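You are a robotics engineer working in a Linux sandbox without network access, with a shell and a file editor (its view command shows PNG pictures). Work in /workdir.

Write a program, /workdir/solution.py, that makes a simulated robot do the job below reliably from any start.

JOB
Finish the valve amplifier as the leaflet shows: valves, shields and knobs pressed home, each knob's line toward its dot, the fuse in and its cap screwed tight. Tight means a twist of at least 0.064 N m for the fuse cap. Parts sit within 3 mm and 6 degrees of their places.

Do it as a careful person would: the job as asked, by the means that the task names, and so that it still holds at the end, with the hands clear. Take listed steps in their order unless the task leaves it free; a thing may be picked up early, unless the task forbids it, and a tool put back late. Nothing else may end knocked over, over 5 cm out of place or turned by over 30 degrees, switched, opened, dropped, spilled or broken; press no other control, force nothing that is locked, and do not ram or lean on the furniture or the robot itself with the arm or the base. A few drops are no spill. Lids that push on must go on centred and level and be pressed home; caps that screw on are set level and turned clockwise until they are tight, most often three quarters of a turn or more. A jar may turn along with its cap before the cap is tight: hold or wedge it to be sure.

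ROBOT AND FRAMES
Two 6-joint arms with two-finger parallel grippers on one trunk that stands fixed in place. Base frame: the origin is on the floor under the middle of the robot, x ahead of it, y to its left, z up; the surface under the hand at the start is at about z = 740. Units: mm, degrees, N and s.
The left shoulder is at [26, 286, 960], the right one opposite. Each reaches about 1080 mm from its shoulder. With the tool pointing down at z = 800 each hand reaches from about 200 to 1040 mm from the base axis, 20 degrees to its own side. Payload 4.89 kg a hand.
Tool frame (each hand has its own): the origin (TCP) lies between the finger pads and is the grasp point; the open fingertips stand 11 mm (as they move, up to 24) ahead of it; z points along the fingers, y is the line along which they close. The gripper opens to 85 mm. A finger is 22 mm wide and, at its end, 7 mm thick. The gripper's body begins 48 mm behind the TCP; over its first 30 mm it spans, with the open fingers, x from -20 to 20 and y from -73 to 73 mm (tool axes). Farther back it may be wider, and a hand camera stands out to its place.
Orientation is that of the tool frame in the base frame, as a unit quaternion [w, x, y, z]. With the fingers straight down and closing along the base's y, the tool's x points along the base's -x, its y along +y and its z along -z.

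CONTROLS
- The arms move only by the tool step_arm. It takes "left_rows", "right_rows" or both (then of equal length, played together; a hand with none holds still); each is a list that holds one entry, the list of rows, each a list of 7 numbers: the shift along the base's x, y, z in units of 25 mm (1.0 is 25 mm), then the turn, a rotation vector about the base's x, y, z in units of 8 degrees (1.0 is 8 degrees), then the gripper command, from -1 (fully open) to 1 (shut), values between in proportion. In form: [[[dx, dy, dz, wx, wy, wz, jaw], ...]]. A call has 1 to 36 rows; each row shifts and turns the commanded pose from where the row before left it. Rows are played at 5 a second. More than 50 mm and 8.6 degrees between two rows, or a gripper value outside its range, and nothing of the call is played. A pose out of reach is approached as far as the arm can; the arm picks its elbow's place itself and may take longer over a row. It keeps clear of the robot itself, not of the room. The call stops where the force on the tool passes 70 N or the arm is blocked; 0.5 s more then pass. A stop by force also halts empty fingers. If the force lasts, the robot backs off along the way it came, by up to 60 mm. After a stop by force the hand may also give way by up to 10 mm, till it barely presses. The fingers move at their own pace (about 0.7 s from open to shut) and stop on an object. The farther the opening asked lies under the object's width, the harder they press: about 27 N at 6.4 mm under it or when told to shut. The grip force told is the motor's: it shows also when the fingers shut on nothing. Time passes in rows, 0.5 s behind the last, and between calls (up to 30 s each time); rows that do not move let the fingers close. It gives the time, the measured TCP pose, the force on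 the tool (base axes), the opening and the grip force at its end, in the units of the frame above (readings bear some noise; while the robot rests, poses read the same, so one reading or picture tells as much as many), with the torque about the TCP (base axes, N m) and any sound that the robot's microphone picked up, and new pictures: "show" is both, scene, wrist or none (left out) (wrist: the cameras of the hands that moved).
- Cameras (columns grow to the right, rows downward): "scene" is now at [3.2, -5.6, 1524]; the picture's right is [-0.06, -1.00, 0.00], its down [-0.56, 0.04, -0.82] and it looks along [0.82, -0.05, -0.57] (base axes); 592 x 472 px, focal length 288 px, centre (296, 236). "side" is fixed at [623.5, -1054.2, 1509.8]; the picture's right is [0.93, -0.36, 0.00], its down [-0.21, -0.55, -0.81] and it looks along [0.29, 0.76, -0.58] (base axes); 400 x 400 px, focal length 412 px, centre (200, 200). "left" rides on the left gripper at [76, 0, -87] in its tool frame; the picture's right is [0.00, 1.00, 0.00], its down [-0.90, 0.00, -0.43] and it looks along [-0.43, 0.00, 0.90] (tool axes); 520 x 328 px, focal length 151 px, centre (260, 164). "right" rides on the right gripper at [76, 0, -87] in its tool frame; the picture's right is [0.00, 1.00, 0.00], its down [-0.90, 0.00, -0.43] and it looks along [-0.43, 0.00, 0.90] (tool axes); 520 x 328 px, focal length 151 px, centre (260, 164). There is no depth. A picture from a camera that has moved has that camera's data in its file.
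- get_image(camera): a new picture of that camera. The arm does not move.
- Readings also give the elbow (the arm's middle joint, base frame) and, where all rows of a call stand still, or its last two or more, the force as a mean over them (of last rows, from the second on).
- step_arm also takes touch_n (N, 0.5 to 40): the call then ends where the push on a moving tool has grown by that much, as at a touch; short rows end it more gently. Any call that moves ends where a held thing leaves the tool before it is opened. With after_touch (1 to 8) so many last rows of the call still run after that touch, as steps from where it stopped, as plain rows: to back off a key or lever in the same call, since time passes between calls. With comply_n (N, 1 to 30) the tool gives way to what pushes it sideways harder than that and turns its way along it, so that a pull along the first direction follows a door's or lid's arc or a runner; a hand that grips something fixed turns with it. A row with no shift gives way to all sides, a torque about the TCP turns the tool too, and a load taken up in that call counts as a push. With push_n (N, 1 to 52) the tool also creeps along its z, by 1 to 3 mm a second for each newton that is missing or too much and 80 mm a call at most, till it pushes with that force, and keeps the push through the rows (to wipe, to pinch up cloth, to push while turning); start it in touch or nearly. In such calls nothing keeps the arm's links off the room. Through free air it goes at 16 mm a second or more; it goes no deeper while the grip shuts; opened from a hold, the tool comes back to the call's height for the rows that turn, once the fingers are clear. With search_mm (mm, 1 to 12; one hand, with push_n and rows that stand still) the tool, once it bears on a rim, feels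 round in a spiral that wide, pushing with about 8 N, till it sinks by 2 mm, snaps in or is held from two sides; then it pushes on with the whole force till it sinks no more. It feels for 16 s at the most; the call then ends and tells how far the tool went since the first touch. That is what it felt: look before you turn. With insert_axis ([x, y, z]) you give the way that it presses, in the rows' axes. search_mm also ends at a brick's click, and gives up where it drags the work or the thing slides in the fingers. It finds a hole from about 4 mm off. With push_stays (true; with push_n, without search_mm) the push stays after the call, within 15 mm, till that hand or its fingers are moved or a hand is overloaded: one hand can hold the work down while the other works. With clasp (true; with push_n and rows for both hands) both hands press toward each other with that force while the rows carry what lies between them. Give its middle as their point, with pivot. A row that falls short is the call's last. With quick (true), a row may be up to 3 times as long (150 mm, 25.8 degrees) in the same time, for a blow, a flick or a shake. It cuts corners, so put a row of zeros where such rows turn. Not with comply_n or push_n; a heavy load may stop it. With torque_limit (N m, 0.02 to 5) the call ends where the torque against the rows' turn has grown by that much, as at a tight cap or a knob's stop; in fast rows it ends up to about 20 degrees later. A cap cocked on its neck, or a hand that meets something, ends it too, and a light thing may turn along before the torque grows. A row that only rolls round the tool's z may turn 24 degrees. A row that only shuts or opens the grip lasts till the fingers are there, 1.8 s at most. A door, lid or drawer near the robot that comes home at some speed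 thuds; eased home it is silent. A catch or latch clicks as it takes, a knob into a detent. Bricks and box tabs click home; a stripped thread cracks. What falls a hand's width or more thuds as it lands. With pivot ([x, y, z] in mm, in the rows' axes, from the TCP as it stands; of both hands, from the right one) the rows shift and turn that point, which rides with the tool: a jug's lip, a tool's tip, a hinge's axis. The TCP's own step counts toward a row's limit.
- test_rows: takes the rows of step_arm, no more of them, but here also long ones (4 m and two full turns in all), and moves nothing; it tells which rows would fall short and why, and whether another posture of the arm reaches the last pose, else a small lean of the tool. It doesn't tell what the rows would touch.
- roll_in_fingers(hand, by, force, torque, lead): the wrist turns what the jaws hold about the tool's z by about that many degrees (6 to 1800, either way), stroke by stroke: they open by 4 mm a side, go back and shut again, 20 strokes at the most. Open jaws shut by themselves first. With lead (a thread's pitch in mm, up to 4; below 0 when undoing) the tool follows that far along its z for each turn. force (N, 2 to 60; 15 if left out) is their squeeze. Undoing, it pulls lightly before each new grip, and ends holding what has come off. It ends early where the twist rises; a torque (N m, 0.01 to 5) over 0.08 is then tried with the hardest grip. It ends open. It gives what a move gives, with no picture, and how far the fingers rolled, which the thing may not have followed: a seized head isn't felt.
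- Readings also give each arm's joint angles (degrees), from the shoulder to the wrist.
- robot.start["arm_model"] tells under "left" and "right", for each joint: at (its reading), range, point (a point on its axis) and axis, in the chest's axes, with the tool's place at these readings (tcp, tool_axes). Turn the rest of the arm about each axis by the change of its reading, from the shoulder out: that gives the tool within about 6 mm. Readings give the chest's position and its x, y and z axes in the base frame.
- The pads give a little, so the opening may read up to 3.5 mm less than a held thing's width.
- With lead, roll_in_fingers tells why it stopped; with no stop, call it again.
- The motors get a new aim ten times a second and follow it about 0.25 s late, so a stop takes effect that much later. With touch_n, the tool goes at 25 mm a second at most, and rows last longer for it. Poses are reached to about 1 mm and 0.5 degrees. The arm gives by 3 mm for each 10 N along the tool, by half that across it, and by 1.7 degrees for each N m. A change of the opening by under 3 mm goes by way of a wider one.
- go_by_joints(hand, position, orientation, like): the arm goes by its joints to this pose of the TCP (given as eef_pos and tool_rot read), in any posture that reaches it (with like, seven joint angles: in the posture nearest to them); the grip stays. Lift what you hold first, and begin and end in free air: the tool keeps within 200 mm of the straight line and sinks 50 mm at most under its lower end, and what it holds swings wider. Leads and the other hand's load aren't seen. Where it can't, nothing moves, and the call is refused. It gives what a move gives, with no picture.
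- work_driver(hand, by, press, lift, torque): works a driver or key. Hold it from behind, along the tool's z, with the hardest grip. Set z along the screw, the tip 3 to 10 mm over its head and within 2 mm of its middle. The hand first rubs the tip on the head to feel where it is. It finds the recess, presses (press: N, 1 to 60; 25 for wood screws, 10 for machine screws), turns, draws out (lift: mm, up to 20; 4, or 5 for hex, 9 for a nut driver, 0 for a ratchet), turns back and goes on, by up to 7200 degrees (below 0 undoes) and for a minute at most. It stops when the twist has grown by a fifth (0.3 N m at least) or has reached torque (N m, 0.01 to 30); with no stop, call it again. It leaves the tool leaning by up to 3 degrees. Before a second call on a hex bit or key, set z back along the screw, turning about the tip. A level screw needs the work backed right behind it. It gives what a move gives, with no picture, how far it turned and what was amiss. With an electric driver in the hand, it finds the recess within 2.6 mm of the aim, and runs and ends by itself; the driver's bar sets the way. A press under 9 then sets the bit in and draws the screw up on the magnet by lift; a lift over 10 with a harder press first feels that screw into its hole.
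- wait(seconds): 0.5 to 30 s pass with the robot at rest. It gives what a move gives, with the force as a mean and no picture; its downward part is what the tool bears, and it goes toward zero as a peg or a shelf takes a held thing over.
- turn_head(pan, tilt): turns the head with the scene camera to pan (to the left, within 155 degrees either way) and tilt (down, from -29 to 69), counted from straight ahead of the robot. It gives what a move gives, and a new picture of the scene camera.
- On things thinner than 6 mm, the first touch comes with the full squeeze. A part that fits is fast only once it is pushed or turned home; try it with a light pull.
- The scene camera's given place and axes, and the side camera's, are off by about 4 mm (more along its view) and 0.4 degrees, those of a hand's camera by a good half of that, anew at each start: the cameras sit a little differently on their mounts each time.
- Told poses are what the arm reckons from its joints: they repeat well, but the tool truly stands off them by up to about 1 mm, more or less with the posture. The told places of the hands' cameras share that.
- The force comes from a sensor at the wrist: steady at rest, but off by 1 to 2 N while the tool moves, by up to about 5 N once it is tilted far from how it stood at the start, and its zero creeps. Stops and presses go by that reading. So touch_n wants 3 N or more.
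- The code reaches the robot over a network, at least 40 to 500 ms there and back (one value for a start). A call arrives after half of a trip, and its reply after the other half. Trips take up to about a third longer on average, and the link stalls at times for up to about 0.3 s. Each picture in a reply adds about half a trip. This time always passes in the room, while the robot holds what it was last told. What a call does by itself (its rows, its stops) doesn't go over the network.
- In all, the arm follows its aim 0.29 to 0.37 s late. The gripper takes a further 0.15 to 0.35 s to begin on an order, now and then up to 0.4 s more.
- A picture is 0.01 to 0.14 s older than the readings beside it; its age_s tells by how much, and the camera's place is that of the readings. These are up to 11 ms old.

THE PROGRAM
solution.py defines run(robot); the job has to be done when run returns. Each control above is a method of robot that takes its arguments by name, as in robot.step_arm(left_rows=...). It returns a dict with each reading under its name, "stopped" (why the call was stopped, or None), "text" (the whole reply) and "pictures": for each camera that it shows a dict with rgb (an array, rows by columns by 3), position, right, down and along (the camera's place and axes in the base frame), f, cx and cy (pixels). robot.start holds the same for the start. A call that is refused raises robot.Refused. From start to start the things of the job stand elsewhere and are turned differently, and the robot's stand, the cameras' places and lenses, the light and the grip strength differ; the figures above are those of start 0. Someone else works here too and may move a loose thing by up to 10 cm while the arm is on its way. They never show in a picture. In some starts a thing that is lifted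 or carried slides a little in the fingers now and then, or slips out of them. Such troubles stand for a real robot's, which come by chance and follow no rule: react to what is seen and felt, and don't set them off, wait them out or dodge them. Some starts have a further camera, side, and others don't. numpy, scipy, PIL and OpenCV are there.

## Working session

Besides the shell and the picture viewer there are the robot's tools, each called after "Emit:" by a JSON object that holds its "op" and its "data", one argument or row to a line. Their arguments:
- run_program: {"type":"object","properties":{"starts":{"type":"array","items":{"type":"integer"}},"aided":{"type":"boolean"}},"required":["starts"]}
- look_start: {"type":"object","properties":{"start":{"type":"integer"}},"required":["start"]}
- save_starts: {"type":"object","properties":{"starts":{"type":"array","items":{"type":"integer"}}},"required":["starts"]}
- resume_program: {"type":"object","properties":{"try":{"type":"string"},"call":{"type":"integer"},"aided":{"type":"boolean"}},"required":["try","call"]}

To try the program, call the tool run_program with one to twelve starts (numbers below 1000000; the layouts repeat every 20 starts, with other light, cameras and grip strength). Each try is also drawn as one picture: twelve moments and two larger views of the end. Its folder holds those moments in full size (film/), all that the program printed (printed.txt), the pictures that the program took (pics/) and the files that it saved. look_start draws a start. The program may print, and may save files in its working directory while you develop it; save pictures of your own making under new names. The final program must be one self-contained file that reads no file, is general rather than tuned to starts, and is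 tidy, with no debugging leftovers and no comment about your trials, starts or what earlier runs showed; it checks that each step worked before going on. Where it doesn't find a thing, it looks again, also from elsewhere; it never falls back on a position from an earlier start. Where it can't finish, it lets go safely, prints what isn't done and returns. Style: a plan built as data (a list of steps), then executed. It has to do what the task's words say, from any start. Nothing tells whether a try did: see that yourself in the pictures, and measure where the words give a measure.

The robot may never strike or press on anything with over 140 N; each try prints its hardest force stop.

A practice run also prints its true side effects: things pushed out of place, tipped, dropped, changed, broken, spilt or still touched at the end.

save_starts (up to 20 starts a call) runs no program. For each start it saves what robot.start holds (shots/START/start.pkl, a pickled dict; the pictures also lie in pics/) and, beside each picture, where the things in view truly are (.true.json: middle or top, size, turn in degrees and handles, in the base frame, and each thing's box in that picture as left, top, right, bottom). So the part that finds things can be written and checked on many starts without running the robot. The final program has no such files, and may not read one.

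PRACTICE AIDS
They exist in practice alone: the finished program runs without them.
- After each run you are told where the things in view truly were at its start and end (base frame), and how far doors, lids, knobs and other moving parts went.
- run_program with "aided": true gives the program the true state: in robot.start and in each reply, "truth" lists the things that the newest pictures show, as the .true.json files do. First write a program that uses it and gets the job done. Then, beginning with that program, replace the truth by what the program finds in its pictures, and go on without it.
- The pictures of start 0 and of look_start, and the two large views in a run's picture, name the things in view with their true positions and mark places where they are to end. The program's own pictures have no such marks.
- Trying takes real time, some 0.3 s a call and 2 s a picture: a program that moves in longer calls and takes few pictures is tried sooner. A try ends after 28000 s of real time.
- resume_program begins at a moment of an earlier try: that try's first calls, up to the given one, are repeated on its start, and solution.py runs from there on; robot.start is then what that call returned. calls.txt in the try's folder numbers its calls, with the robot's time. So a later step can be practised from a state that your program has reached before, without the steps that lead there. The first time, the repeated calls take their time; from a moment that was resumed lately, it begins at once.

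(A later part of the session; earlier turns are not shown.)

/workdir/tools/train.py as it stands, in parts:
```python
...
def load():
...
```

```bash
cd /workdir && cat src/50_travel.py src/60_grips.py
```

```text
# ------------------------------------------------------------------------------ path planning

CAMERA = np.array([76.0, 0.0, -87.0])
CROSSING_Z = 868.0    # over the tallest part that may stand on the mat


def path_room(bench, arm, start, poses):
    """The least clearance of the arm and its load along a path; negative if it can't be followed."""
    poses = [pose for a, b in zip([start] + poses, poses) for pose in between(a, b, 20, 9)]
    postures = [arm.posture(pose) for pose in poses]
    if None in postures or max(abs(np.diff([0] + [p[0] - postures[0][0] for p in postures]))) > 60:
        return -99.0
    opening = max(arm.opening, arm.load.part.kind.width) if arm.load else arm.opening
    shape = [arm.shape(pose, opening) for pose in poses]
    if arm.load:
        shape += [carried(pose, arm.load.shape) for pose in poses]
    return clearance(np.vstack(shape), np.vstack([bench.floors(), bench.obstacles(arm.load and arm.load.part)]))


def pulled_in(arm, pose):
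    """The pose, moved toward the shoulder if it is out of reach."""
    inward = unit((arm.base - pose.p) * (1, 1, 0))
    return next((near for near in (pose.shifted(inward * by) for by in range(0, 250, 10)) if arm.posture(near)), pose)


def leg(bench, arm, start, goal):
    """Poses, one a row, that take the arm up, across and down to the goal clear of everything; None
    if there are none."""
    ends = min(path_room(bench, arm, pose, [pose]) for pose in (start, goal))
    twist = roll_between(start, goal)
    rolls = [arm.posture(pose) for pose in (start, goal)]
    if None not in rolls:
        twist += 360 * round((rolls[0][0] - rolls[1][0] - twist) / 360)
    shape = np.vstack([hand_shape(round(arm.opening))] + ([arm.load.shape] if arm.load else []))
    lowest = [max(pose.p[2], (CROSSING_Z - (shape[:, :3] @ pose.R[2] - shape[:, 3]).min())
                  * (norm((goal.p - start.p)[:2]) > 50)) for pose in (start, goal)]
    bows = [0 * Z, -60 * bench.leaflet.R[:, 1], 70 * Z, 110 * unit((arm.base - goal.p) * (1, 1, 0)) + 40 * Z]
    best = (-99.0, None)
    for rise, bow in itertools.product((None, 0, 30, 65, 110, 170, 240), bows):
        up, over = (pulled_in(arm, pose.shifted(Z * ((z if rise is None else max(lowest) + rise) - pose.p[2])))
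                    for pose, z in zip((start, goal), lowest))
        across = between(up, over, min(32, norm(over.p - up.p) / 9 + 1) if bow.any() else 45, twist=twist)
        across = [pulled_in(arm, pose.shifted(bow * np.sin(np.pi * (i + 1) / len(across))))
                  for i, pose in enumerate(across)]
        poses = ((between(start, up) + [up] if up.p[2] > start.p[2] + 1 else []) + across
                 + ([over] + between(over, goal, 35) if over.p[2] > goal.p[2] + 1 else []))
        poses[-1] = goal
        poses = [pose for a, b in zip([start] + poses, poses) for pose in between(a, b, 49, 8.55)]
        gap = path_room(bench, arm, start, poses)
        if gap >= min(18, ends - 1) and gap > -99:
            return poses
        best = max(best, (gap, poses), key=lambda option: option[0])
    return best[1] if best[0] >= min(4, ends - 3) else None


def route(bench, arm, goal):
    """A clear path to the goal, if need be by way of a place high over the bench."""
    if poses := leg(bench, arm, arm.pose, goal):
        return poses
    for x, y in itertools.product((560.0, 460.0, 680.0), (arm.pose.p[1], goal.p[1], 300.0 * arm.side)):
        over = Pose(np.array([x, y, 1080.0]), DOWN)
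        if (first := leg(bench, arm, arm.pose, over)) and (second := leg(bench, arm, over, goal)):
            return first + [over] + second
    raise Trouble(f"no clear way for the {arm.name} arm")


def camera_pose(place, yaw=0.0, lean=np.zeros(3)):
    """The tool pose that puts the hand's camera at a place."""
    R = turn(lean) @ turn(Z * yaw) @ DOWN
    return Pose(place - R @ CAMERA, R)


def in_sight(pose, points, solids):
    """Whether the hand's camera, at a tool pose, would have a clear look at the points."""
    x, y, z = (pose.local(points) - CAMERA).T
    eye = pose.at(CAMERA)
    return bool(((x < 0.3 * z) & (-x < 0.52 * z) & (abs(y) < z)).all()
                and (norm((points - eye)[:, :2], axis=1) < eye[2] - points[:, 2]).all() and open_to(eye, points, solids).all())


def viewpoint(bench, arm, place, part=None, yaws=range(-135, 136, 45), leans=(0 * Y, -18 * Y, -35 * Y)):
    """A free tool pose with the camera near a place and the part, if any, in sight; None if there is none."""
    def awkwardness(option):
        *shift, yaw, lean = option
        return norm(shift) + norm(lean) + 0.1 * abs(yaw) + 0.1 * abs(wrap(yaw - arm.pose.yaw - 180))

    steps = range(-120, 121, 30)
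    if part:
        solids, ends = screens(bench, part), part.ends[int(part.upright):]
    for *shift, yaw, lean in sorted(itertools.product(steps, steps, (0, 30, 70, 130), yaws, leans), key=awkwardness):
        pose = camera_pose(place + shift, yaw, lean)
        if arm.posture(pose) and (not part or in_sight(pose, ends, solids)) and path_room(bench, arm, pose, [pose]) > 16:
            return pose
    return None


# ------------------------------------------------------------------------------ choosing grips

SPINS = range(0, 360, 15)


class Move(NamedTuple):
    """One carry: the tool's pose in the part's frame, and where the part goes."""
    cost: float
    arm: Arm
    part: Part
    grip: Pose
    goal: Pose
    seat: Seat = None


def spun(degrees):
    return level((0, 0, 0), degrees)


def hold(kind, pitch, tip, bite):
    """The tool's pose in a part's frame, leaning by pitch from its axis. The fingers come down to
    height tip and, from the side, reach past the axis by bite."""
    sine, cosine = abs(np.sin(np.radians(pitch))), np.cos(np.radians(pitch))
    depth = min(12, (kind.length - tip) / 2) if abs(pitch) <= 30 else (bite - 11 * abs(cosine)) / sine
    R = turn(Y * pitch) @ DOWN
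    return Pose(Z * (tip + 11 * sine + depth * cosine) + R[:, 2] * (depth - fingertip(kind.width)), R)


def holds(kind, pitches, anywhere=False):
    """Firm holds at these pitches, with the camera on either side, and how awkward each is. Those
    near an end, or with the fingertips alone, are for tight places."""
    found, bite = [], max(kind.width / 2 - 3, 1.5)
    for pitch in sorted({sign * pitch for pitch in pitches for sign in (1, -1)}):
        tips = kind.tips if abs(pitch) <= 30 else kind.waists
        tips += tuple(share * kind.length for share in (0.3, 0.66, 0.2, 0.12) if anywhere)
        for (rank, tip), shallow in itertools.product(enumerate(tips), range(1 + (anywhere and bite > 8))):
            grip = hold(kind, pitch, tip, 5 if shallow else bite)
            x, _, z = grip.local(np.outer(np.arange(kind.length), Z)).T
            if ((abs(x) < 11) & (z < fingertip(kind.width))).sum() >= min(7, kind.width // 2):
                found.append((grip, abs(pitch) / 12 + 0.4 * rank + 8 * shallow))
    return found


def hover_over(part, pose):
    """The tool pose straight over a grip at which the fingers are clear of the part."""
    tips = pose.at(Z * fingertip(part.kind.width))[2] - 11 * abs(pose.R[2, 0])
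    return pose.shifted(Z * max(part.summit + 18 - tips, 25))


class Scene:
    """The bench without one part, for trying grips on that part where it is or where it might go."""

    def __init__(self, bench, part, seat=None):
        self.kind, self.floors, self.obstacles = part.kind, bench.floors(), bench.obstacles(part, seat)

    def stance(self, arm, where, grip):
        """How awkward it is to come straight down to a grip on the part at a pose (inf if it can't be
        done), and how far the fingers open for it."""
        pose, part = where @ grip, Part(self.kind, where)
        hover = hover_over(part, pose)
        if pose.axis[2] > -0.45 or pose.p[1] * arm.side < -300:
            return np.inf, None
        postures = [arm.posture(pose), arm.posture(hover)]
        if None in postures or min(posture[1] for posture in postures) < 4:
            return np.inf, None
        roll, spare = postures[1][:2]
        cost = (roll / 110) ** 2 + (roll / 150) ** 8 + 20 / (spare + 10) + max(-pose.p[1] * arm.side, 0) / 250
        for slack, extra in ((12, 0), (7, 4), (4, 9)):
            opening = round(2 * self.kind.radius + slack)
            shape = arm.shape(pose, opening)
            gap = clearance(shape, self.obstacles)
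            if gap > 2.5 and min(clearance(shape, self.floors), clearance(shape, part.solid) + 1) > 1.5:
                rises = np.linspace(0, hover.p[2] - pose.p[2], 5)[1:]
                gap = min(gap, clearance(np.vstack([shape + (0, 0, rise, 0) for rise in rises]), self.obstacles))
                if gap > 2.5:
                    return cost + extra + 24 / min(gap, 20), opening
        return np.inf, None

    def costs(self, arm, where, grip):
        """The cost for each workable spin of a grip round the part's axis. On a part that doesn't
        stand on an end the fingers close about level."""
        extras = dict.fromkeys(SPINS, 0) if abs(where.axis[2]) > 0.97 else {
            side + lean: abs(lean) / 4 for side in (0, 180) for lean in (0, -8, 8, -16, 16, -21, 21)}
        costs = {spin: extra + self.stance(arm, where @ spun(spin), grip)[0] for spin, extra in extras.items()}
        return {spin: cost for spin, cost in costs.items() if cost < np.inf}


def cheapest(moves):
    return min(filter(None, moves), key=lambda move: move.cost, default=None)


def doubt(part, grip):
    """The extra cost of a part that was seen poorly or has been missed, the more so with a like grip."""
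    angles = np.array([norm(turn_vector(R.T @ part.pose.R @ grip.R)) for R in part.tries])
    return 4 * (1 - part.trust) + 2 * len(part.tries) + 10 * np.exp(-(angles / 25) ** 2).sum()


def transfer(bench, arms, part, goals, grips, seat=None):
    """The best single carry of a part to the first workable one of some poses; None if there is none."""
    here, there, moves = Scene(bench, part), Scene(bench, part, seat), []
    picks = [(arm, grip, awkward, costs) for arm in arms for grip, awkward in grips
             if (costs := here.costs(arm, part.pose, grip))]
    for goal in goals if picks else ():
        for arm, grip, awkward, costs in picks:
            places = there.costs(arm, goal, grip)
            pairs = ([(spin, spin) for spin in costs if spin in places] if seat and seat.kind is KNOB
                     else itertools.product(costs, places))
            doubts = {spin: doubt(part, spun(spin) @ grip) for spin in costs}
            moves += [Move(awkward + costs[pick] + doubts[pick] + places[place], arm, part,
                           spun(pick) @ grip, goal @ spun(place - pick), seat) for pick, place in pairs]
        if moves:
            return cheapest(moves)
    return None


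def seating(bench, arms, part, seat):
    """The best carry of an upright part to its seat, with the tool as little tilted as will do."""
    best = None
    for pitch in (0, 15, 30)[:{CAP: 1, FUSE: 2}.get(part.kind, 3) * part.upright]:
        best = cheapest([best, transfer(bench, arms, part, [bench.seat_pose(seat)], holds(part.kind, [pitch]), seat)])
        if best and best.cost < 11:
            break
    return best


def free_spots(bench, part, count=6):
    """Flat, open and bare places, the handiest first."""
    solids, spots = bench.obstacles(part), []
    for point, clutter in zip(bench.mat.at(SPOTS), bench.clutter):
        floors = {bench.floor_z(point + offset) for offset in ring(0, 0, 0, 35, 8)[:, :3]}
        point[2] = max(floors)
        room = gaps(point + Z * 5, solids).min()
        if len(floors) == 1 and room > 45:
            spots.append((norm(point[:2] - (600, part.middle[1] / 3)) - 3 * min(room, 110) + 600 * clutter, point))
    chosen = []
    for _, point in sorted(spots, key=lambda spot: spot[0]):
        if len(chosen) < count and all(norm(point - other) > 70 for other in chosen):
            chosen.append(point)
    return chosen


def laid(kind, spot, direction):
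    """The pose of a part that lies on a spot."""
    along, radii = kind.rests
    axis = turn(Z * direction) @ unit(np.array([along[1] - along[0], 0, radii[1] - radii[0]]))
    middle = spot + Z * radii.mean()
    return lying(middle - axis * kind.length / 2, middle + axis * kind.length / 2)


def standing_up(bench, arms, part, spots):
    """The best carry that stands a part on a free spot."""
    for pitches in ([0, 15, 30], [45, 60]) if part.tilt < 50 else ([45, 52, 60],):
        if move := transfer(bench, arms, part, [level(spot) for spot in spots], holds(part.kind, pitches)):
            return move
    return None


def laying_down(bench, arms, part, spots):
    """The best carry that lays a part on a free spot, in a direction from which it can be stood up."""
    def handy(pose):
        rest = replace(bench, parts=[other for other in bench.parts if other is not part])
        return standing_up(rest, arms, Part(part.kind, pose), spots[:2])

    poses = (laid(part.kind, spot, direction) for spot in spots[:3] for direction in (0, 180, 90, -90))
    return transfer(bench, arms, part, filter(handy, poses), holds(part.kind, (45, 60, 75, 90, 105, 120, 130), anywhere=True))


def to_free_spot(bench, arms, part):
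    spots = free_spots(bench, part)
    return standing_up(bench, arms, part, spots) or laying_down(bench, arms, part, spots)


def unblocking(bench, arms, part, seat):
    """A carry of the nearest loose part that keeps the hand from another part, or from its seat."""
    others = sorted((other for other in bench.loose() if other is not part),
                    key=lambda other: gaps([part.middle, bench.seat_pose(seat).p], other.solid).min())
    for count, other in enumerate(others[:6], 1):
        cleared = replace(bench, parts=[p for p in bench.parts if p not in others[:count]])
        if seating(cleared, arms, part, seat) or (not part.upright and to_free_spot(cleared, arms, part)):
            return to_free_spot(bench, arms, other)
    return None


def next_move(bench, arms, seat):
    """The next carry toward filling a seat: straight there, else to a free spot, else of a part in the way."""
    parts = sorted(bench.loose(seat.kind), key=lambda part: len(part.tries) - part.trust)
    if not parts:
        raise Trouble(f"no {seat.kind.name} was found")
    strays = [part for part in bench.loose() if gaps(bench.seat_pose(seat).at(Z * 20), part.solid)[0] < 25]
    move = None if strays else cheapest(seating(bench, arms, part, seat) for part in parts)
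    move = move or cheapest(to_free_spot(bench, arms, part) for part in strays or parts)
    for part in parts:
        move = move or unblocking(bench, arms, part, seat)
    if move is None:
        raise Trouble(f"no {seat.kind.name} can be gripped")
    return move


def rescue(bench, arms):
    """A carry that takes a part away from where the fitted ones would hem it in; None if there is no such part."""
    for part in bench.loose():
        before = SEATS[:max(i for i, seat in enumerate(SEATS) if seat.kind is part.kind)]
        later = replace(bench, parts=[part] + [Part(seat.kind, bench.seat_pose(seat), seat) for seat in before])
        if norm(part.middle - bench.chassis.p) < 280:
            then = to_free_spot(later, arms, part)
            now = to_free_spot(replace(bench, parts=[part]), arms, part)
            if now and (then is None or then.cost > now.cost + 4) and (move := to_free_spot(bench, arms, part)):
                return move
    return None


def top_grip(bench, arms, part, twists=(0,)):
    """The best arm and grip for turning a fitted part through these twists."""
    scene = Scene(bench, part, part.seat)
    move = cheapest(Move(awkward + doubt(part, spun(spin) @ grip)
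                         + max(scene.stance(arm, part.pose @ spun(spin + twist), grip)[0] for twist in twists),
                         arm, part, spun(spin) @ grip, part.pose)
                    for arm in arms for grip, awkward in holds(part.kind, [0]) for spin in SPINS)
    if move.cost == np.inf:
        raise Trouble(f"there is no room to grip the {part.seat.name}")
    return move
```

```bash
cd /workdir && cat src/70_setup.py src/80_work.py src/90_plan.py
```

```text
# --------------------------------------------------------------------------- getting to know the bench


def find_rack(mat, views):
    yaws = mat.yaw + np.arange(-90, 90, 5)
    return match_look(views, RACK_LOOK, mat.p[2] + RACK_HEIGHT, yaws, mat.p[:2] - 560, mat.p[:2] + 560)[0]


def find_leaflet(mat, views):
    """The leaflet stands along the mat's back edge, where the views show both of its sides best."""
    def shown(pose):
        return sum(view.find_edges(moved_edges(pose, LEAFLET_SIDES), 1.5)[2].sum() for view in views)

    places = [mat @ level((x, 181, -MAT_HEIGHT)) for x in sorted(range(-90, 91, 3), key=abs)]
    return max(places, key=shown)


class Workplace:
    """Both arms and what is known of the bench: moving about and looking."""

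    def __init__(self, robot):
        self.robot = robot
        self.arms = [Arm(robot, "left"), Arm(robot, "right")]
        self.bench = None
        self.scan_offsets = itertools.cycle([(0, 0, 285), (-85, 90, 255), (60, -90, 255), (-130, -120, 300)])

    def move_both(self, paths, look=True):
        """Moves both arms at once, and takes a picture with each if asked."""
        length = max(map(len, paths)) + 1
        paths = [(path or [arm.pose]) for arm, path in zip(self.arms, paths)]
        paths = [path + path[-1:] * (length - len(path)) for path in paths]
        for first in range(0, length, 36):
            rows = {f"{arm.name}_rows": [arm.rows(path[first:first + 36])] for arm, path in zip(self.arms, paths)}
            reply = self.robot.step_arm(**rows, show="wrist" if look and first + 36 >= length else "none")
            for arm, path in zip(self.arms, paths):
                arm.reply = reply
                arm.pose = arm.measured() if reply["stopped"] else path[first:first + 36][-1]
            if reply["stopped"]:
                raise Trouble(f"the arms didn't get through ({reply['stopped']})")
        return [View(reply["pictures"][arm.name], arm) for arm in self.arms
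                if arm.name in reply["pictures"]] if look else []

    def other(self, arm):
        return self.arms[arm is self.arms[0]]

    def park(self, arm):
        goal = Pose(np.array([440.0, 550.0 * arm.side, 1080.0]), DOWN)
        if norm(arm.pose.p - goal.p) > 5:
            arm.move(route(self.bench, arm, goal))

    def go(self, arm, goal, look=False):
        """Takes one arm to a pose, with the other one out of its way."""
        other = self.other(arm)
        if min((pose.p[1] - other.pose.p[1]) * arm.side for pose in (arm.pose, goal)) < 430:
            self.park(other)
        return arm.move(route(self.bench, arm, goal), look)

    def look(self, arm, goal, z):
        """Goes to a pose, takes a picture and marks the parts in it, which are at about height z."""
        view = self.go(arm, goal, look=True)
        view.marks = detect(view, z)
        return view

    def find_bench(self):
        """Finds the chassis and the rack from high up. The mat and the leaflet lie behind the chassis."""
        self.move_both([between(arm.pose, Pose(np.r_[arm.pose.p[:2], 1100], DOWN)) for arm in self.arms], False)
        views = []
        for stations in (((620, 190), (790, 190)), ((800, 450), (520, 450), (500, 190))):
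            for x, y in stations:
                views += self.move_both([between(arm.pose, Pose(np.array([x, y * arm.side, 1100.0]), DOWN))
                                         for arm in self.arms])
            chassis, score = match_look(views, PLATE_LOOK, TABLE_Z + MAT_HEIGHT + PLATE_HEIGHT, range(0, 360, 5))
            if score > 0.6:
                break
        else:
            raise Trouble("the chassis wasn't found")
        chassis, _ = fit_edges(views, PLATE_EDGES, chassis)
        mat = chassis @ level((0, 30, -PLATE_HEIGHT))
        self.bench = Bench(chassis, mat, find_leaflet(mat, views), find_rack(mat, views))

    def calibrate(self, arm):
        """Measures how the camera sits on the hand, from turned and leaning views of the plate."""
        bench, views = self.bench, []
        for yaw, lean, aside in ((-80, 0 * X, 0), (0, 24 * X, 50), (0, -20 * Y, 0), (0, -24 * X, -50), (80, 0 * X, 0)):
            target = bench.chassis.at((0, -50, 0)) + Y * (40 * arm.side + aside)
            pose = viewpoint(bench, arm, target + turn(lean) @ Z * 195, yaws=[yaw], leans=[lean])
            if pose:
                views.append(self.go(arm, pose, look=True))
        chassis, share = fit_edges(views, PLATE_EDGES, bench.chassis, (12, 8, 5, 3, 2, 1.5), mount_of=arm)
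        if share < 0.75:
            arm.mount = np.zeros(6)
            raise Trouble(f"the {arm.name} camera couldn't be calibrated")
        bench.chassis = chassis

    def scan(self):
        """Pictures of the whole bench, taken by both hands side by side, from other places each time."""
        bench, views = self.bench, []
        middle = bench.mat.p + next(self.scan_offsets)
        for arm in self.arms:
            self.go(arm, viewpoint(bench, arm, middle + (-215, 280 * arm.side - 180, 0), yaws=[0]) or arm.pose)
            arm.opening = FULL_OPENING
        for row, x in enumerate((-215, -45, 125)):
            for y in (-180, 0, 180)[::-1 if row % 2 else 1]:
                goals = [viewpoint(bench, arm, middle + (x, y + 280 * arm.side, 0), yaws=[0]) for arm in self.arms]
                views += self.move_both([route(bench, arm, goal) if goal else [arm.pose]
                                         for arm, goal in zip(self.arms, goals)])
        for view in views:
            view.marks = detect(view, bench.mat.p[2] + 25)
        return views

    def refit_chassis(self, views, reaches=(4, 2.5, 1.5)):
        """Measures the chassis' place anew if the views show it well. Returns how well they did."""
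        bench = self.bench
        pose, share = fit_edges(views, PLATE_EDGES, bench.chassis, reaches, solids=bench.obstacles()[2:])
        if share > 0.65:
            bench.place_chassis(pose)
        return share

    def refit_bench(self, views):
        bench = self.bench
        if self.refit_chassis(views) < 0.4:
            found, score = match_look(views, PLATE_LOOK, bench.chassis.p[2], range(0, 360, 5))
            if score > 0.5:
                bench.place_chassis(found)
                self.refit_chassis(views, (8, 5, 3, 2, 1.5))
        bench.rack = find_rack(bench.mat, views)
        bench.leaflet = find_leaflet(bench.mat, views)
        for name, edges in (("mat", MAT_EDGES), ("rack", RACK_EDGES), ("leaflet", LEAFLET_EDGES)):
            pose, share = fit_edges(views, edges, getattr(bench, name), (6, 3, 1.5))
            if share > 0.3:
                setattr(bench, name, pose)

    def survey(self):
        """Finds everything on the bench; looks again from elsewhere while parts are missing."""
        bench, views = self.bench, []
        for _ in range(2):
            views += self.scan()
            self.refit_bench(views)
            bench.clutter = [clutter_at(views, np.r_[spot[:2], bench.floor_z(spot)]) for spot in bench.mat.at(SPOTS)]
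            update_parts(bench, views)
            for part in bench.loose():
                if part in bench.parts and (not part.upright or part.trust < 0.4):
                    self.inspect(self.arms[int(part.middle[1] < 0)], part)
            if all(sum(part.kind is kind for part in bench.parts) >= kind.count for kind in KINDS):
                return

    def views_of(self, arm, part, z, offsets):
        """Pictures of a part with the camera at height z and at these level offsets from it. The other
        arm takes them if this one gets none."""
        views = []
        for hand in (arm, self.other(arm)):
            for offset in sorted(offsets, key=lambda offset: offset @ (part.middle - hand.pose.p)):
                if pose := viewpoint(self.bench, hand, np.r_[part.middle[:2], z] + offset, part):
                    views.append(self.look(hand, pose, part.middle[2]))
            if views:
                break
        return views

    def inspect(self, arm, part):
        """Measures a loose part and its neighbours anew: from over the tallest things, and then, if it
        doesn't stand, closely and from both ends."""
        views = self.views_of(arm, part, CROSSING_Z + 117, (-55 * Y, 55 * Y))
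        if not views:
            return views
        update_parts(self.bench, views, part)
        if part in self.bench.parts and not part.upright:
            along = unit(part.pose.axis * (1, 1, 0)) * (130 - part.kind.length / 2)
            views += self.views_of(arm, part, part.summit + 135, (-along, 0 * X, along))
            update_parts(self.bench, views, part)
        return views


# -------------------------------------------------------------------------------- doing the work


class Fitter(Workplace):
    """Handles the parts."""

    def open_for(self, arm, part, grip):
        """The opening with which the fingers pass the part and all around it."""
        return Scene(self.bench, part, part.seat).stance(arm, part.pose, grip)[1]

    def close_on(self, arm, part, grip):
        """From over a part, comes down and shuts the fingers. If they don't get it, opens and goes back up."""
        pose, opening = part.pose @ grip, arm.opening
        arm.move(between(arm.pose, hover_over(part, pose)))
        if arm.lower_to(pose) < 3:
            arm.set_opening(0)
            if arm.holds(part.kind):
                return True
            arm.set_opening(opening)
        arm.rise_to(hover_over(part, pose).p[2])
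        return False

    def pick_up(self, move, views):
        """Takes a part, unless a last look shows that it isn't where the views had it."""
        arm, part = move.arm, move.part
        arm.opening, before = self.open_for(arm, part, move.grip), replace(part)
        part.tries += (part.pose.R @ move.grip.R,)
        view = self.look(arm, hover_over(part, part.pose @ move.grip), part.middle[2])
        if evidence(part, [view]) < 0.08 * sightings(self.bench, part, [view]) and len(part.tries) < 3:
            return False
        update_parts(self.bench, views + [view], part)
        if part not in self.bench.parts or part.upright != before.upright or norm(part.ends - before.ends) > 12:
            return False
        if self.open_for(arm, part, move.grip) is None or abs(roll_between(before.pose, part.pose)) > 25:
            part.pose = before.pose
        if not self.close_on(arm, part, move.grip):
            return False
        arm.load = Load(part, part.pose.inverse() @ arm.pose)
        arm.rise_to(hover_over(part, arm.pose).p[2])
        return True

    def let_go(self, arm, pose, seat=None):
        """Opens the fingers on the part, which is now at a pose, and rises clear of it. Returns a picture."""
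        (part, grip), arm.load = arm.load, None
        part.pose, part.seat, part.tries = pose, seat, ()
        arm.set_opening(self.open_for(arm, part, grip) or 2 * part.kind.radius + 5)
        if not part.upright:
            part.pose = lying(*part.ends)
        elif part.kind is not KNOB:
            part.pose = level(pose.p)
        view = arm.rise_to(hover_over(part, arm.pose).p[2], look=True)
        view.marks = detect(view, part.middle[2])
        return view

    def set_down(self, arm, goal):
        place = goal @ arm.load.grip
        self.go(arm, place.shifted(Z * 28))
        arm.lower_to(place.shifted(-Z * 7), slow=14)
        self.let_go(arm, goal)

    def put_away(self, arm):
        """Sets a held part down on a free spot, standing if the grip allows it."""
        part, grip = arm.load
        scene, spots = Scene(self.bench, part), free_spots(self.bench, part)
        for goal in [*map(level, spots), *(laid(part.kind, spot, way) for spot in spots for way in (0, 90, 180, 270))]:
            if costs := scene.costs(arm, goal, grip):
                return self.set_down(arm, goal @ spun(min(costs, key=costs.get)))
        raise Trouble(f"there is no place to put the {part.kind.name} down")

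    def press(self, arm, force, search):
        """Presses straight down, feeling for a hole. Returns whether something snapped home."""
        arm.play([arm.pose] * 5, push_n=force, search_mm=search, insert_axis=[0, 0, -1])
        return arm.heard("snap")

    def insert(self, move):
        """Brings the held part over its seat, feels it in and presses it home."""
        arm, kind, seat = move.arm, move.part.kind, move.seat

        def home():
            return level(self.bench.seat_pose(seat).p, move.goal.yaw)

        def place(height):
            return (home() @ arm.load.grip).shifted(Z * height)

        depth = kind.entry - kind.home
        if self.refit_chassis([self.go(arm, place(depth + 22), look=True)]) < 0.2:
            raise Trouble("the chassis isn't where it was")
        for search in (4, 6, 8):
            arm.move(between(arm.pose, place(depth + 22)))
            arm.lower_to(place(depth + 3), slow=0)
            snapped = self.press(arm, kind.push, search)
            arm.check_load()
            miss = arm.pose.p - place(0).p
            if snapped or (miss[2] < min(depth / 2, 6) and norm(miss[:2]) < 6):
                break
            arm.rise_to(place(depth + 22).p[2])
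        else:
            raise Trouble(f"the {seat.name} doesn't go in")
        view = self.let_go(arm, home(), seat)
        self.confirm(arm, move.part, view)
        if kind.snaps and not snapped:
            self.press_top(move.part)

    def confirm(self, arm, part, view):
        """Checks in the pictures that a part sits in its seat."""
        if evidence(part, [view]) < 0.3:
            views = [view] + self.views_of(arm, part, part.summit + 135, (-55 * Y, 55 * Y))
            self.refit_chassis(views)
            if evidence(part, views) < 0.4:
                self.bench.parts.remove(part)
                raise Trouble(f"the {part.seat.name} isn't in its place")

    def press_top(self, part):
        """Presses a fitted part home with the shut fingers, and checks its height."""
        move = top_grip(self.bench, self.arms, part)
        arm, top = move.arm, Pose(part.ends[1] + Z * fingertip(0), (part.pose @ move.grip).R)
        self.go(arm, top.shifted(Z * 30))
        arm.set_opening(0)
        arm.lower_to(top.shifted(-Z * 4), slow=14)
        arm.play([arm.pose] * 8, push_n=part.kind.push)
        height, snapped = arm.pose.p[2] - top.p[2], arm.heard("snap")
        arm.rise_to(top.p[2] + 30)
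        if not snapped and abs(height) > 3:
            self.bench.parts.remove(part)
            raise Trouble(f"the {part.seat.name} stands {height:.0f} mm off its height")

    def carry(self, choose):
        """Looks at the part of the next carry and, if the carry is still the best, makes it. Returns
        whether there was one."""
        move, seen = choose(), {}
        while move and move.part not in seen and len(seen) < 5:
            seen[move.part] = self.inspect(move.arm, move.part)
            move = choose()
        if move and move.part in seen and self.pick_up(move, seen[move.part]):
            if move.seat:
                self.insert(move)
            else:
                self.set_down(move.arm, move.goal)
        return move is not None

    def make_room(self):
        for _ in range(6):
            if not self.carry(lambda: rescue(self.bench, self.arms)):
                return

    def fit(self, seat):
        for _ in range(8):
            if not self.bench.fitted(seat):
                self.carry(lambda: next_move(self.bench, self.arms, seat))
        if not self.bench.fitted(seat):
            raise Trouble(f"the {seat.kind.name} couldn't be picked up")

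    def grip_fitted(self, part, twists):
        """Shuts a hand on a fitted part, with room to turn it through these twists."""
        move = top_grip(self.bench, self.arms, part, twists)
        arm = move.arm
        part.tries += (part.pose.R @ move.grip.R,)
        self.go(arm, hover_over(part, part.pose @ move.grip))
        arm.set_opening(self.open_for(arm, part, move.grip))
        self.refit_chassis([arm.move([arm.pose], look=True)])
        if not self.close_on(arm, part, move.grip):
            raise Trouble(f"the {part.seat.name} couldn't be gripped")
        return arm

    def roll(self, arm, by, **options):
        """Turns the cap along its thread, stroke by stroke. Returns why that ended early, or ""."""
        arm.reply = self.robot.roll_in_fingers(hand=arm.name, by=by, lead=CAP_PITCH if by > 0 else -CAP_PITCH, **options)
        arm.pose, arm.opening = arm.measured(), arm.reading("opening")
        return arm.reply["stopped"] or ""

    def screw_tight(self, seat):
        """Turns the cap clockwise till the twist rises. If it binds before it has run down its thread,
        or never, it is undone so that it can be set anew."""
        self.fit(seat)
        cap = self.bench.fitted(seat)
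        arm = self.grip_fitted(cap, (-60, -30, 0, 30, 60))
        rolled, stopped = 0.0, ""
        while not stopped and rolled < 2000:
            stopped = self.roll(arm, 540, force=15, torque=CAP_TORQUE)
            rolled += abs(arm.reply["fingers rolled"])
        if "torque asked for" not in stopped or rolled < 270:
            self.roll(arm, -min(rolled + 180, 1800), force=25)
            cap.seat = None
            if arm.holds(CAP):
                arm.load, arm.opening = Load(cap, level(cap.pose.p).inverse() @ arm.pose), 0
            raise Trouble(f"the cap wasn't tight after {rolled:.0f} degrees")
        cap.pose = self.bench.chassis @ level((seat.x, seat.y, CAP_TIGHT_FOOT))
        arm.rise_to(hover_over(cap, arm.pose).p[2])

    def point_at_dot(self, seat):
        """Turns a knob till the pictures show its line toward its dot."""
        knob = self.bench.fitted(seat)
        arm = min(self.arms, key=lambda arm: norm(arm.pose.p - knob.middle))
        for _ in range(4):
            views = self.views_of(arm, knob, knob.summit + 125, (-30 * Y, 30 * Y))
            if not views:
                raise Trouble(f"the {seat.name} can't be looked at")
            self.refit_chassis(views)
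            knob.pose = level(knob.pose.p, line_yaw(self.bench, knob, views))
            miss = wrap(self.bench.chassis.yaw - knob.pose.yaw)
            if abs(miss) < 2.5:
                return
            twist = np.clip(miss, -70, 70)
            arm = self.grip_fitted(knob, (0, twist / 2, twist))
            arm.load = Load(knob, knob.pose.inverse() @ arm.pose)
            turned = knob.pose @ spun(twist)
            arm.move(between(arm.pose, turned @ arm.load.grip, degrees=4))
            self.let_go(arm, turned, seat)
        raise Trouble(f"the {seat.name} is {miss:.0f} degrees off its dot")

    def free_hands(self):
        """Puts down what a hand still holds, and lifts both hands over everything."""
        for arm in self.arms:
            arm.pose = arm.measured()
            if arm.load and arm.load.part.seat is None and arm.holds(arm.load.part.kind):
                arm.rise_to(max(arm.pose.p[2], self.bench.chassis.p[2] + 60))
                self.put_away(arm)
            elif arm.load and arm.load.part.seat is None:
                self.bench.parts.remove(arm.load.part)
            arm.load = None
            arm.set_opening(max(arm.opening, arm.reading("opening") + 6))
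            arm.move(between(arm.pose, pulled_in(arm, arm.pose.shifted(Z * max(940 - arm.pose.p[2], 0))), 20))

    def clear_hands(self):
        for arm in sorted(self.arms, key=lambda arm: -arm.pose.p[1] * arm.side):
            self.park(arm)


# ------------------------------------------------------------------------------------ the plan

ATTEMPTS = 5


class Step(NamedTuple):
    goal: str
    action: Callable
    arguments: tuple = ()


def build_plan(fitter):
    plan = [Step("find the chassis", fitter.find_bench),
            *(Step(f"calibrate the {arm.name} camera", fitter.calibrate, (arm,)) for arm in fitter.arms),
            Step("find the parts", fitter.survey),
            Step("move parts that would get hemmed in", fitter.make_room)]
    for seat in SEATS:
        plan.append(Step(f"fit the {seat.name}", fitter.fit, (seat,)))
        if seat.kind is CAP:
            plan.append(Step("screw the fuse cap tight", fitter.screw_tight, (seat,)))
        if seat.kind is KNOB:
            plan.append(Step(f"turn the {seat.name} to its dot", fitter.point_at_dot, (seat,)))
    return plan + [Step("take the hands clear", fitter.clear_hands)]


def worked(robot, step):
    try:
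        step.action(*step.arguments)
        return True
    except (Trouble, robot.Refused) as trouble:
        print(f"Couldn't {step.goal}: {trouble}.")
        return False


def run(robot):
    fitter = Fitter(robot)
    plan = build_plan(fitter)
    let_go, look_again = Step("let go", fitter.free_hands), Step("look again", fitter.survey)
    for index, step in enumerate(plan):
        ready = True
        for _ in range(ATTEMPTS):
            if ready and worked(robot, step):
                break
            ready = worked(robot, let_go)
            if ready and fitter.bench and fitter.bench.parts:
                worked(robot, look_again)
        else:
            if fitter.bench:
                worked(robot, plan[-1])
            print("Not done:", "; ".join(step.goal for step in plan[index:]))
            return
    print("The amplifier is finished.")
```

```bash
cd /workdir && cat tools/notes.sh; cat build.sh; ls src dev* 2>/dev/null; cat src/dev_main.py 2>/dev/null | head -150; grep -n "Couldn" runs/016_start89/printed.txt runs/016_start98/printed.txt runs/016_start84/printed.txt
```

```text
#!/bin/sh
# notes.sh RUN FROM TO : condensed notes
awk -v a=$2 -v b=$3 '$1>=a && $1<=b' runs/$1/notes.txt | grep -v -e "refit_chassis -> share [01].[089]" -e "let_go ->" -e "pick_up -> True" -e "confirm evid" | sed -e 's/np.float64//g' -e 's/  */ /g' -e 's/stopped in row \([0-9]*\) ([a-z]* hand): the force on the tool changed by as much.*/TOUCH row \1/' | cut -c1-${4:-150}
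#!/bin/sh
# build.sh [dev [TRUSTING]] : src -> solution.py
cd /workdir; cat src/*.py > solution.py
[ "$1" = dev ] && { echo "TRUSTING = ${2:-0}"; cat dev_log.py dev_main.py; } >> solution.py
python3 -m py_compile solution.py && wc -l solution.py
dev_collect.py
dev_log.py
dev_main.py
dev_mess.py

src:
10_geometry.py
20_kit.py
30_arm.py
40_view.py
45_network.py
48_parts.py
50_travel.py
60_grips.py
70_setup.py
80_work.py
90_plan.py
99_weights.py
runs/016_start89/printed.txt:1:Couldn't fit the rectifier: the left arm didn't get through (it fell short).
runs/016_start89/printed.txt:2:Couldn't fit the fuse cap: the fuse cap isn't in its place.
runs/016_start89/printed.txt:3:Couldn't fit the fuse cap: no fuse cap was found.
runs/016_start89/printed.txt:4:Couldn't fit the fuse cap: no fuse cap was found.
runs/016_start89/printed.txt:5:Couldn't fit the fuse cap: no fuse cap was found.
runs/016_start89/printed.txt:6:Couldn't fit the fuse cap: no fuse cap was found.
runs/016_start98/printed.txt:1:Couldn't fit the rectifier: the left arm didn't get through (it fell short).
runs/016_start84/printed.txt:1:Couldn't fit the right power valve: no power valve can be gripped.
runs/016_start84/printed.txt:2:Couldn't fit the right power valve: no power valve can be gripped.
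runs/016_start84/printed.txt:3:Couldn't fit the right power valve: no power valve can be gripped.
runs/016_start84/printed.txt:4:Couldn't fit the right power valve: no power valve can be gripped.
runs/016_start84/printed.txt:5:Couldn't fit the right power valve: no power valve can be gripped.
```

```bash
cd /workdir && cat dev_log.py dev_main.py; grep -n "fell short\|rectifier" runs/016_start89/notes.txt | head -20 | cut -c1-200
```

```text
import pickle, time as _time, traceback
class Logged:
    """Development only: records pictures, replies and truth."""
    def __init__(s, robot):
        s._r = robot; s.start = robot.start; s.Refused = robot.Refused; s.log = []; s.calls = []; s.n = 0; s.tag = ''; s.t = 0; s.truth = robot.start.get('truth'); s.notes = []; s.f = None
    def note(s, *a): s.notes.append('%d %.0f ' % (s.n, s.t) + ' '.join(str(np.round(x, 1)) if isinstance(x, (np.ndarray, float, np.floating)) else str(x) for x in a))
    def __getattr__(s, name):
        f = getattr(s._r, name)
        def call(**kw):
            r = f(**kw); s.n += 1; s.t = r.get('time', s.t)
            read = {k: v for k, v in r.items() if k not in ('pictures', 'truth', 'text')}
            extra = [l[:150] for l in r['text'].split('\n') if l and not l.startswith(('left_', 'right_', 'time', 'chest', 'head', 'left joints', 'right joints', 'stops so far', 'hardest press'))]
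            s.calls.append((s.n, name, s.tag, {k: v for k, v in kw.items() if 'rows' not in k}, read, extra))
            if extra: s.note('   ', name, extra)
            for cam, p in (r.get('pictures') or {}).items():
                s.truth = r.get('truth')
                if cam in ('left', 'right'):
                    s.log.append(dict(tag=s.tag, cam=cam, call=s.n, pic=dict(p, rgb=None, jpg=cv2.imencode('.jpg', p['rgb'], [cv2.IMWRITE_JPEG_QUALITY, 96, cv2.IMWRITE_JPEG_SAMPLING_FACTOR, cv2.IMWRITE_JPEG_SAMPLING_FACTOR_444])[1]), truth=r.get('truth'), read=read, state=s.state()))
            return r
        return call
    def state(s):
        f = s.f
        if not f or not f.bench: return None
        b = f.bench; held = {id(a.load.part): (a.name, tuple(a.load.grip)) for a in f.arms if a.load}
        return dict(bench={n: tuple(getattr(b, n)) for n in ('chassis', 'mat', 'rack', 'leaflet')}, mounts={a.name: a.mount.copy() for a in f.arms},
                    parts=[(KINDS.index(p.kind), tuple(p.pose), p.seat and p.seat.name, held.get(id(p)), p.trust) for p in b.parts])
    def save(s, **extra):
        pickle.dump(s.log, open('log.pkl', 'wb')); pickle.dump(dict(extra, calls=s.calls, state=s.state()), open('extra.pkl', 'wb')); open('notes.txt', 'w').write('\n'.join(s.notes) + '\n')
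BYNAME = {k.name: k for k in KINDS}; BYNAME['amplifier fuse'] = FUSE
HEAD={(975,177):-3,(931,211):-1,(547,-157):179,(770,209):-90,(568,268):178,(571,-222):-179,(658,-400):97,(494,398):184,(755,-357):-88,(734,-460):-88,(835,-286):-12,(941,-295):0,
(505,89):181,(547,-149):180,(712,-446):-88,(748,116):-89,(820,341):52,(881,223):-1,(788,-428):-105,(639,450):92,(954,-230):2,(934,-165):-5,(480,-167):178,(677,-357):-69}
_run = run
def _err(robot, part):
    c = [t for t in robot.truth or [] if BYNAME.get(t['name']) is part.kind]
    if not c: return 'no truth'
    t = min(c, key=lambda t: norm(t['centre'] - part.middle))
    return 'err %s tilt %.0f/%.0f' % ((part.middle - t['centre']).round(1), part.tilt, t['tilt']) + (' yaw %.1f' % wrap(part.pose.yaw - t['yaw']) if part.kind is KNOB and part.upright else '')
def _wrap(robot, name, before=None, after=None, tag=True):
    f = getattr(Fitter, name)
    def g(self, *a, **k):
        robot.f = self; old = robot.tag
        if tag: robot.tag = name
        if before: robot.note(name, *before(self, *a))
        try:
            r = f(self, *a, **k)
        except Exception as e:
            robot.note(name, 'RAISED', repr(e)); raise
        finally: robot.tag = old
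        if after: robot.note(name, '->', *after(self, r, *a))
        return r
    setattr(Fitter, name, g)
def _mv(m): return (m.arm.name, m.part.kind.name, m.part.middle, 'tilt', m.part.tilt, 'pitch', angle_between(-m.grip.axis, Z), 'cost', m.cost, m.seat.name if m.seat else m.goal.p)
def run(robot):
    robot = Logged(robot); t0 = _time.time()
    _wrap(robot, 'find_bench'); _wrap(robot, 'scan'); _wrap(robot, 'calibrate', after=lambda s, r, a: (a.name, a.mount.round(2), s.bench.chassis.p, s.bench.chassis.yaw))
    _wrap(robot, 'survey', after=lambda s, r: (len(s.bench.parts), [(p.kind.name, p.middle.round().tolist(), round(p.tilt), round(p.trust, 2)) for p in s.bench.loose() if p.trust < .45 or not p.upright], s.bench.leaflet.p))
    _wrap(robot, 'inspect', after=lambda s, r, a, p: (p.kind.name, p in s.bench.parts, 'trust', round(p.trust, 2), _err(robot, p)))
    _wrap(robot, 'pick_up', before=lambda s, m, v: _mv(m), after=lambda s, r, m, v: (r, m.arm.reading('opening')))
    _wrap(robot, 'close_on', before=lambda s, a, p, g: (_err(robot, p), 'open', a.opening), after=lambda s, r, a, p, g: (r, a.reading('opening')), tag=False)
    _wrap(robot, 'set_down'); _wrap(robot, 'insert'); _wrap(robot, 'screw_tight'); _wrap(robot, 'press_top', before=lambda s, p: ()); _wrap(robot, 'free_hands', before=lambda s: ())
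    _wrap(robot, 'point_at_dot', after=lambda s, r, seat: (_err(robot, s.bench.fitted(seat)), wrap(s.bench.fitted(seat).pose.yaw - s.bench.chassis.yaw)))
    _wrap(robot, 'press', after=lambda s, r, a, *x: (r, 'foot', s.bench.chassis.local((a.pose @ a.load.grip.inverse()).p)), tag=False)
    _wrap(robot, 'let_go', after=lambda s, r, *x: ())
    _wrap(robot, 'refit_chassis', after=lambda s, r, *x: ('share', round(r, 2), s.bench.chassis.p, round(s.bench.chassis.yaw, 2)), tag=False)
    if TRUSTING == 2:
        global update_parts
        real = update_parts
        def update_parts(bench, views, target=None):
            real(bench, views, target)
            for t in {tuple(t['centre']): t for l in robot.log[-len(views):] for t in l['truth'] or [] if t['name'] in BYNAME and t['tilt'] > 2}.values():
                c, k = np.array(t['centre']), BYNAME[t['name']]
                h = [v for (x, y), v in HEAD.items() if np.hypot(x - c[0], y - c[1]) < 4]
                if not h or (target and norm(target.middle - c) > 100): continue
                ax = turn(Z * h[0]) @ turn(Y * t['tilt']) @ Z; true = Part(k, lying(c - ax * k.length / 2, c + ax * k.length / 2))
                near = [p for p in bench.loose() if norm(p.middle - c) < 25]
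                if len(near) == 1 and near[0].kind is k and norm(near[0].ends - true.ends, axis=1).max() < 4: continue
                robot.note('ORACLE', k.name, c, [(p.kind.name, norm(p.ends - true.ends, axis=1).round(1)) for p in near])
                keep = next((p for p in near + [target] if p and p.kind is k and norm(p.middle - c) < 25), true); keep.pose = true.pose; keep.trust = .6
                bench.parts = [p for p in bench.parts if p not in near and p is not keep] + [keep]
    if TRUSTING:
        def confirm(self, arm, part, view):
            views = self.views_of(arm, part, part.summit + 135, (-55 * Y, 55 * Y))
            robot.note('confirm', evidence(part, [view]), views and evidence(part, views), _err(robot, part))
        Fitter.confirm = confirm
    _wrap(robot, 'confirm', before=lambda s, a, p, v: ('evidence', round(evidence(p, [v]), 2), _err(robot, p)))
    global ATTEMPTS
    if TRUSTING: ATTEMPTS = 2
    try: _run(robot)
    except Exception: robot.note(traceback.format_exc()); print(traceback.format_exc()[-600:])
    finally:
        robot.save(); print('t %.0f calls %d pics %d real %.0f' % (robot.t, robot.n, len(robot.log), _time.time() - t0))
27:65 172 inspect -> rectifier valve True trust 1 err [-0.9  0.1 -1.4] tilt 0/0
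28:65 172 pick_up left rectifier valve [923.1 280.1 787.6] tilt 0.0 pitch 0.0 cost 3.6 rectifier
40:82 227 press_top RAISED Trouble("the left arm didn't get through (it fell short)")
41:82 227 insert RAISED Trouble("the left arm didn't get through (it fell short)")
```

```bash
cd /workdir && sed -n 27,44p runs/016_start89/notes.txt | cut -c1-420; python3 - <<'E'
import pickle,numpy as np
e=pickle.load(open('runs/016_start89/extra.pkl','rb'))
for c in e['calls']:
    if 70<=c[0]<=83:
        r=c[4]; print(c[0],c[2],c[3],r['left_eef_pos'],r['left_ft_force'],r['left_opening'],r['stopped'])
E
grep -E "^ *(79|80|81|82)\b" runs/016_start89/calls.txt | cut -c1-700
```

```text
65 172 inspect -> rectifier valve True trust 1 err [-0.9  0.1 -1.4] tilt 0/0
65 172 pick_up left rectifier valve [923.1 280.1 787.6] tilt 0.0 pitch 0.0 cost 3.6 rectifier
66 177 close_on err [-1.  -0.2 -1.4] tilt 0/0 open 44
70 186 close_on -> True 29.7
71 187 pick_up -> True 29.7
72 192 refit_chassis -> share 0.9 [759.2  79.7 793.6] -89.9
75 213     step_arm ['the left tool went since the first touch: [0.3, 0.0, -4.3]']
75 213 press -> False foot [62.2 58.4  1.5]
77 217 let_go ->
77 217 confirm evidence 1.9 err [-0.7 -0.2 -2.4] tilt 0/0
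77 217 press_top
80 224     step_arm ["stopped in row 16 (left hand): the force on the tool changed by as much as was asked; the commanded pose now lies on the row's line, as far along as t"]
81 226     step_arm ['heard: snap']
82 227 press_top RAISED Trouble("the left arm didn't get through (it fell short)")
82 227 insert RAISED Trouble("the left arm didn't get through (it fell short)")
82 227 free_hands
100 260 refit_chassis -> share 0.9 [759.3  80.7 793.5] -89.9
105 280 inspect -> valve shield True trust 0.6 err [-0.2  0.7 -0.7] tilt 91/90
70 pick_up {'show': 'none'} [923.4, 279.8, 816.1] [-0.8, 0.2, 0.8] 29.7 None
71 pick_up {'show': 'none'} [923.2, 279.8, 869.5] [-0.6, -0.1, -0.6] 29.7 None
72 insert {'show': 'wrist'} [817.7, 17.8, 895.8] [-0.5, 0.0, 0.4] 29.7 None
73 insert {'show': 'none'} [817.7, 17.9, 895.8] [-0.5, 0.0, 0.2] 29.7 None
74 insert {'show': 'none', 'touch_n': 4.0} [817.5, 17.5, 876.1] [-0.6, 0.1, 0.1] 29.7 None
75 insert {'show': 'none', 'push_n': 26, 'search_mm': 4, 'insert_axis': [0, 0, -1]} [817.7, 17.9, 863.4] [-1.2, -0.5, 7.4] 29.7 None
76 let_go {'show': 'none'} [817.8, 17.9, 863.4] [-0.5, -0.1, 0.2] 44.0 None
77 let_go {'show': 'wrist'} [817.4, 18.9, 911.3] [-0.6, -0.1, -0.2] 44.0 None
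78 press_top {'show': 'none'} [817.4, 18.1, 928.6] [-0.5, -0.2, 0.1] 44.0 None
79 press_top {'show': 'none'} [817.4, 18.1, 928.6] [-0.6, 0.1, 0.1] 0.0 None
80 press_top {'show': 'none', 'touch_n': 4.0} [817.2, 18.0, 900.0] [-0.4, 0.3, 0.8] 0.0 stopped in row 16 (left hand): the force on the tool changed by as much as was asked; the commanded pose now lies on the row's line, as far along as the tool got
81 press_top {'show': 'none', 'push_n': 26} [817.5, 17.9, 897.7] [-4.8, 2.2, 26.2] 0.0 None
82 press_top {'show': 'none'} [817.4, 18.1, 913.8] [-0.9, -0.2, 0.0] 0.0 None
83 free_hands {'show': 'none'} [817.4, 18.1, 913.8] [-0.9, 0.2, 0.3] 5.9 None
79 219.8 s step_arm
80 223.6 s step_arm
81 225.9 s step_arm
82 227.3 s step_arm
```

```bash
cd /workdir && grep -n -B8 -A6 "RAISED" runs/016_start98/notes.txt | cut -c1-420 | head -40; python3 - <<'E'
import pickle,numpy as np
e=pickle.load(open('runs/016_start98/extra.pkl','rb'))
for c in e['calls']:
    if any('body' in x for x in c[5]):
        r=c[4]; print(c[0],c[2],c[3],r['left_eef_pos'],r['left_tool_rot'],r['left_joint angles'],r['left_elbow'],r['right_eef_pos'],r['stopped'],c[5])
E
grep -l "body" runs/01[3-6]*/notes.txt
```

```text
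56-139 427 let_go ->
57-144 442 inspect -> rectifier valve True trust 0.4 err [-0.2  1.9 -0.2] tilt 91/91
58-144 442 pick_up left rectifier valve [389.8  79.9 754.8] tilt 91.4 pitch 60.0 cost 9.8 [389.9  19.8 739.1]
59-145 448 close_on err [ 0.   1.8 -0.2] tilt 91/91 open 44
60-149 457 close_on -> True 29.6
61-150 459 pick_up -> True 29.6
62-151 463     step_arm ["left hand out of reach, approached as far as the arm can: row 19 (row 19: the arm would meet the robot's body; short by 8.0 mm and 0.0 degrees)"]
63-152 464     step_arm ["left hand out of reach, approached as far as the arm can: row 2 (row 2: the arm would meet the robot's body; short by 4.0 mm and 0.0 degrees)"]
64:154 468 let_go RAISED Trouble("the left arm didn't get through (it fell short)")
65:154 468 set_down RAISED Trouble("the left arm didn't get through (it fell short)")
66-154 468 free_hands
67-172 504 refit_chassis -> share 0.8 [609.6 -20.1 792.9] -90.0
68-177 523 inspect -> control knob True trust 0.5 err [ 0.4 -1.5 -2.3] tilt 20/34
69-177 523 survey -> 15 [('control knob', [788.0, -429.0, 753.0], 20, np.float64(0.5))] [818.6 -20.  739.1]
70-179 529 inspect -> rectifier valve True trust 0.8 err [-0.1  0.5 -1.1] tilt 0/0
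71-179 529 pick_up right rectifier valve [388.9  20.5 778.9] tilt 0.0 pitch 0.0 cost 3.6 rectifier
151 set_down {'show': 'none'} [377.5, 26.8, 831.8] [0.482, 0.223, 0.837, -0.133] [39.7, 46.6, 0.0, 143.8, 250.0, 98.2, 5.2] [292.8, 217.0, 1252.2] [439.8, -552.1, 1078.3] None ["left hand out of reach, approached as far as the arm can: row 19 (row 19: the arm would meet the robot's body; short by 8.0 mm and 0.0 degrees)"]
152 set_down {'show': 'none', 'touch_n': 4.0} [377.3, 27.2, 830.0] [0.482, 0.222, 0.837, -0.132] [39.7, 46.9, 0.0, 143.8, 250.3, 98.2, 5.2] [293.9, 216.0, 1250.0] [439.8, -551.9, 1078.4] None ["left hand out of reach, approached as far as the arm can: row 2 (row 2: the arm would meet the robot's body; short by 4.0 mm and 0.0 degrees)"]
runs/015_start66/notes.txt
runs/016_start98/notes.txt
```

```bash
cd /workdir && tools/notes.sh 016_start84 0 140 330 | head -70
```

```text
9 24 calibrate -> left [0.2 1.3 3.1 0. 0.1 0. ] [760. 30.9 792. ] -89.9
15 43 calibrate -> right [ 0.6 0.5 -3.5 0.2 0.2 0. ] [760.5 30.8 792.9] -89.9
32 89 inspect -> valve shield True trust 0.6 err [ 0.9 0.7 -1. ] tilt 90/90
38 102 inspect -> power valve True trust 0.6 err [ 0.2 -2.3 -3.3] tilt 19/24
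43 114 inspect -> control knob True trust 0.5 err [ 0.4 1.3 -0.9] tilt 25/35
48 132 inspect -> rectifier valve True trust 0.4 err [-0.8 1.1 -0.9] tilt 91/91
48 132 survey -> 15 [('valve shield', [572.0, -221.0, 753.0], 90, (0.59)), ('power valve', [770.0, 207.0, 795.0], 19, (0.55)), ('control knob', [658.0, -399.0, 754.0], 25, (0.53)), ('rectifier valve', [567.0, 269.0, 754.0], 91, (0.43))] [969.4 39. 740. ]
50 150 inspect -> power valve True trust 0.8 err [-0.4 1.2 -1.6] tilt 0/0
50 150 pick_up left power valve [890.6 45.2 797.4] tilt 0.0 pitch 15.0 cost 5.1 left power valve
51 155 close_on err [-0.4 1.4 -1.6] tilt 0/0 open 44
55 163 close_on -> True 29.6
60 177 step_arm ['the left tool went since the first touch: [-0.6, 0.1, -13.6]', 'heard: snap', 'stopped in row 5 (left hand): it sank and bears again, or is held from two sides; the commanded pose is now the measured one']
60 177 press -> True foot [-58.9 58.9 -6.4]
64 187 inspect -> power valve False trust 0.6 err [ 0.2 -2.3 -3.3] tilt 19/24
64 187 free_hands
87 248 inspect -> control knob True trust 0.6 err [ 0.5 1.5 -1.7] tilt 23/35
92 266 inspect -> rectifier valve True trust 0.4 err [-1.1 0.5 -1. ] tilt 91/91
95 276 inspect -> power valve False trust 0.6 err [ 2.1 -1.5 -4.3] tilt 20/24
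101 294 inspect -> valve shield True trust 0.6 err [ 0.7 0.8 -1.1] tilt 90/90
103 302 inspect -> power valve False trust 0.6 err [-27.2 54.6 -15.2] tilt 77/0
103 302 survey -> 15 [('valve shield', [572.0, -221.0, 753.0], 90, (0.6)), ('power valve', [771.0, 206.0, 793.0], 20, (0.59)), ('control knob', [658.0, -399.0, 753.0], 23, (0.56)), ('rectifier valve', [567.0, 269.0, 754.0], 91, (0.45))] [971. 38.7 738.4]
106 313 inspect -> power valve False trust 0.6 err [ 0.7 -3. -5.4] tilt 20/24
106 313 free_hands
132 375 inspect -> control knob True trust 0.6 err [ 0.7 1.3 -1.9] tilt 21/35
137 393 inspect -> rectifier valve True trust 0.4 err [-1.2 0.6 -1. ] tilt 91/91
```

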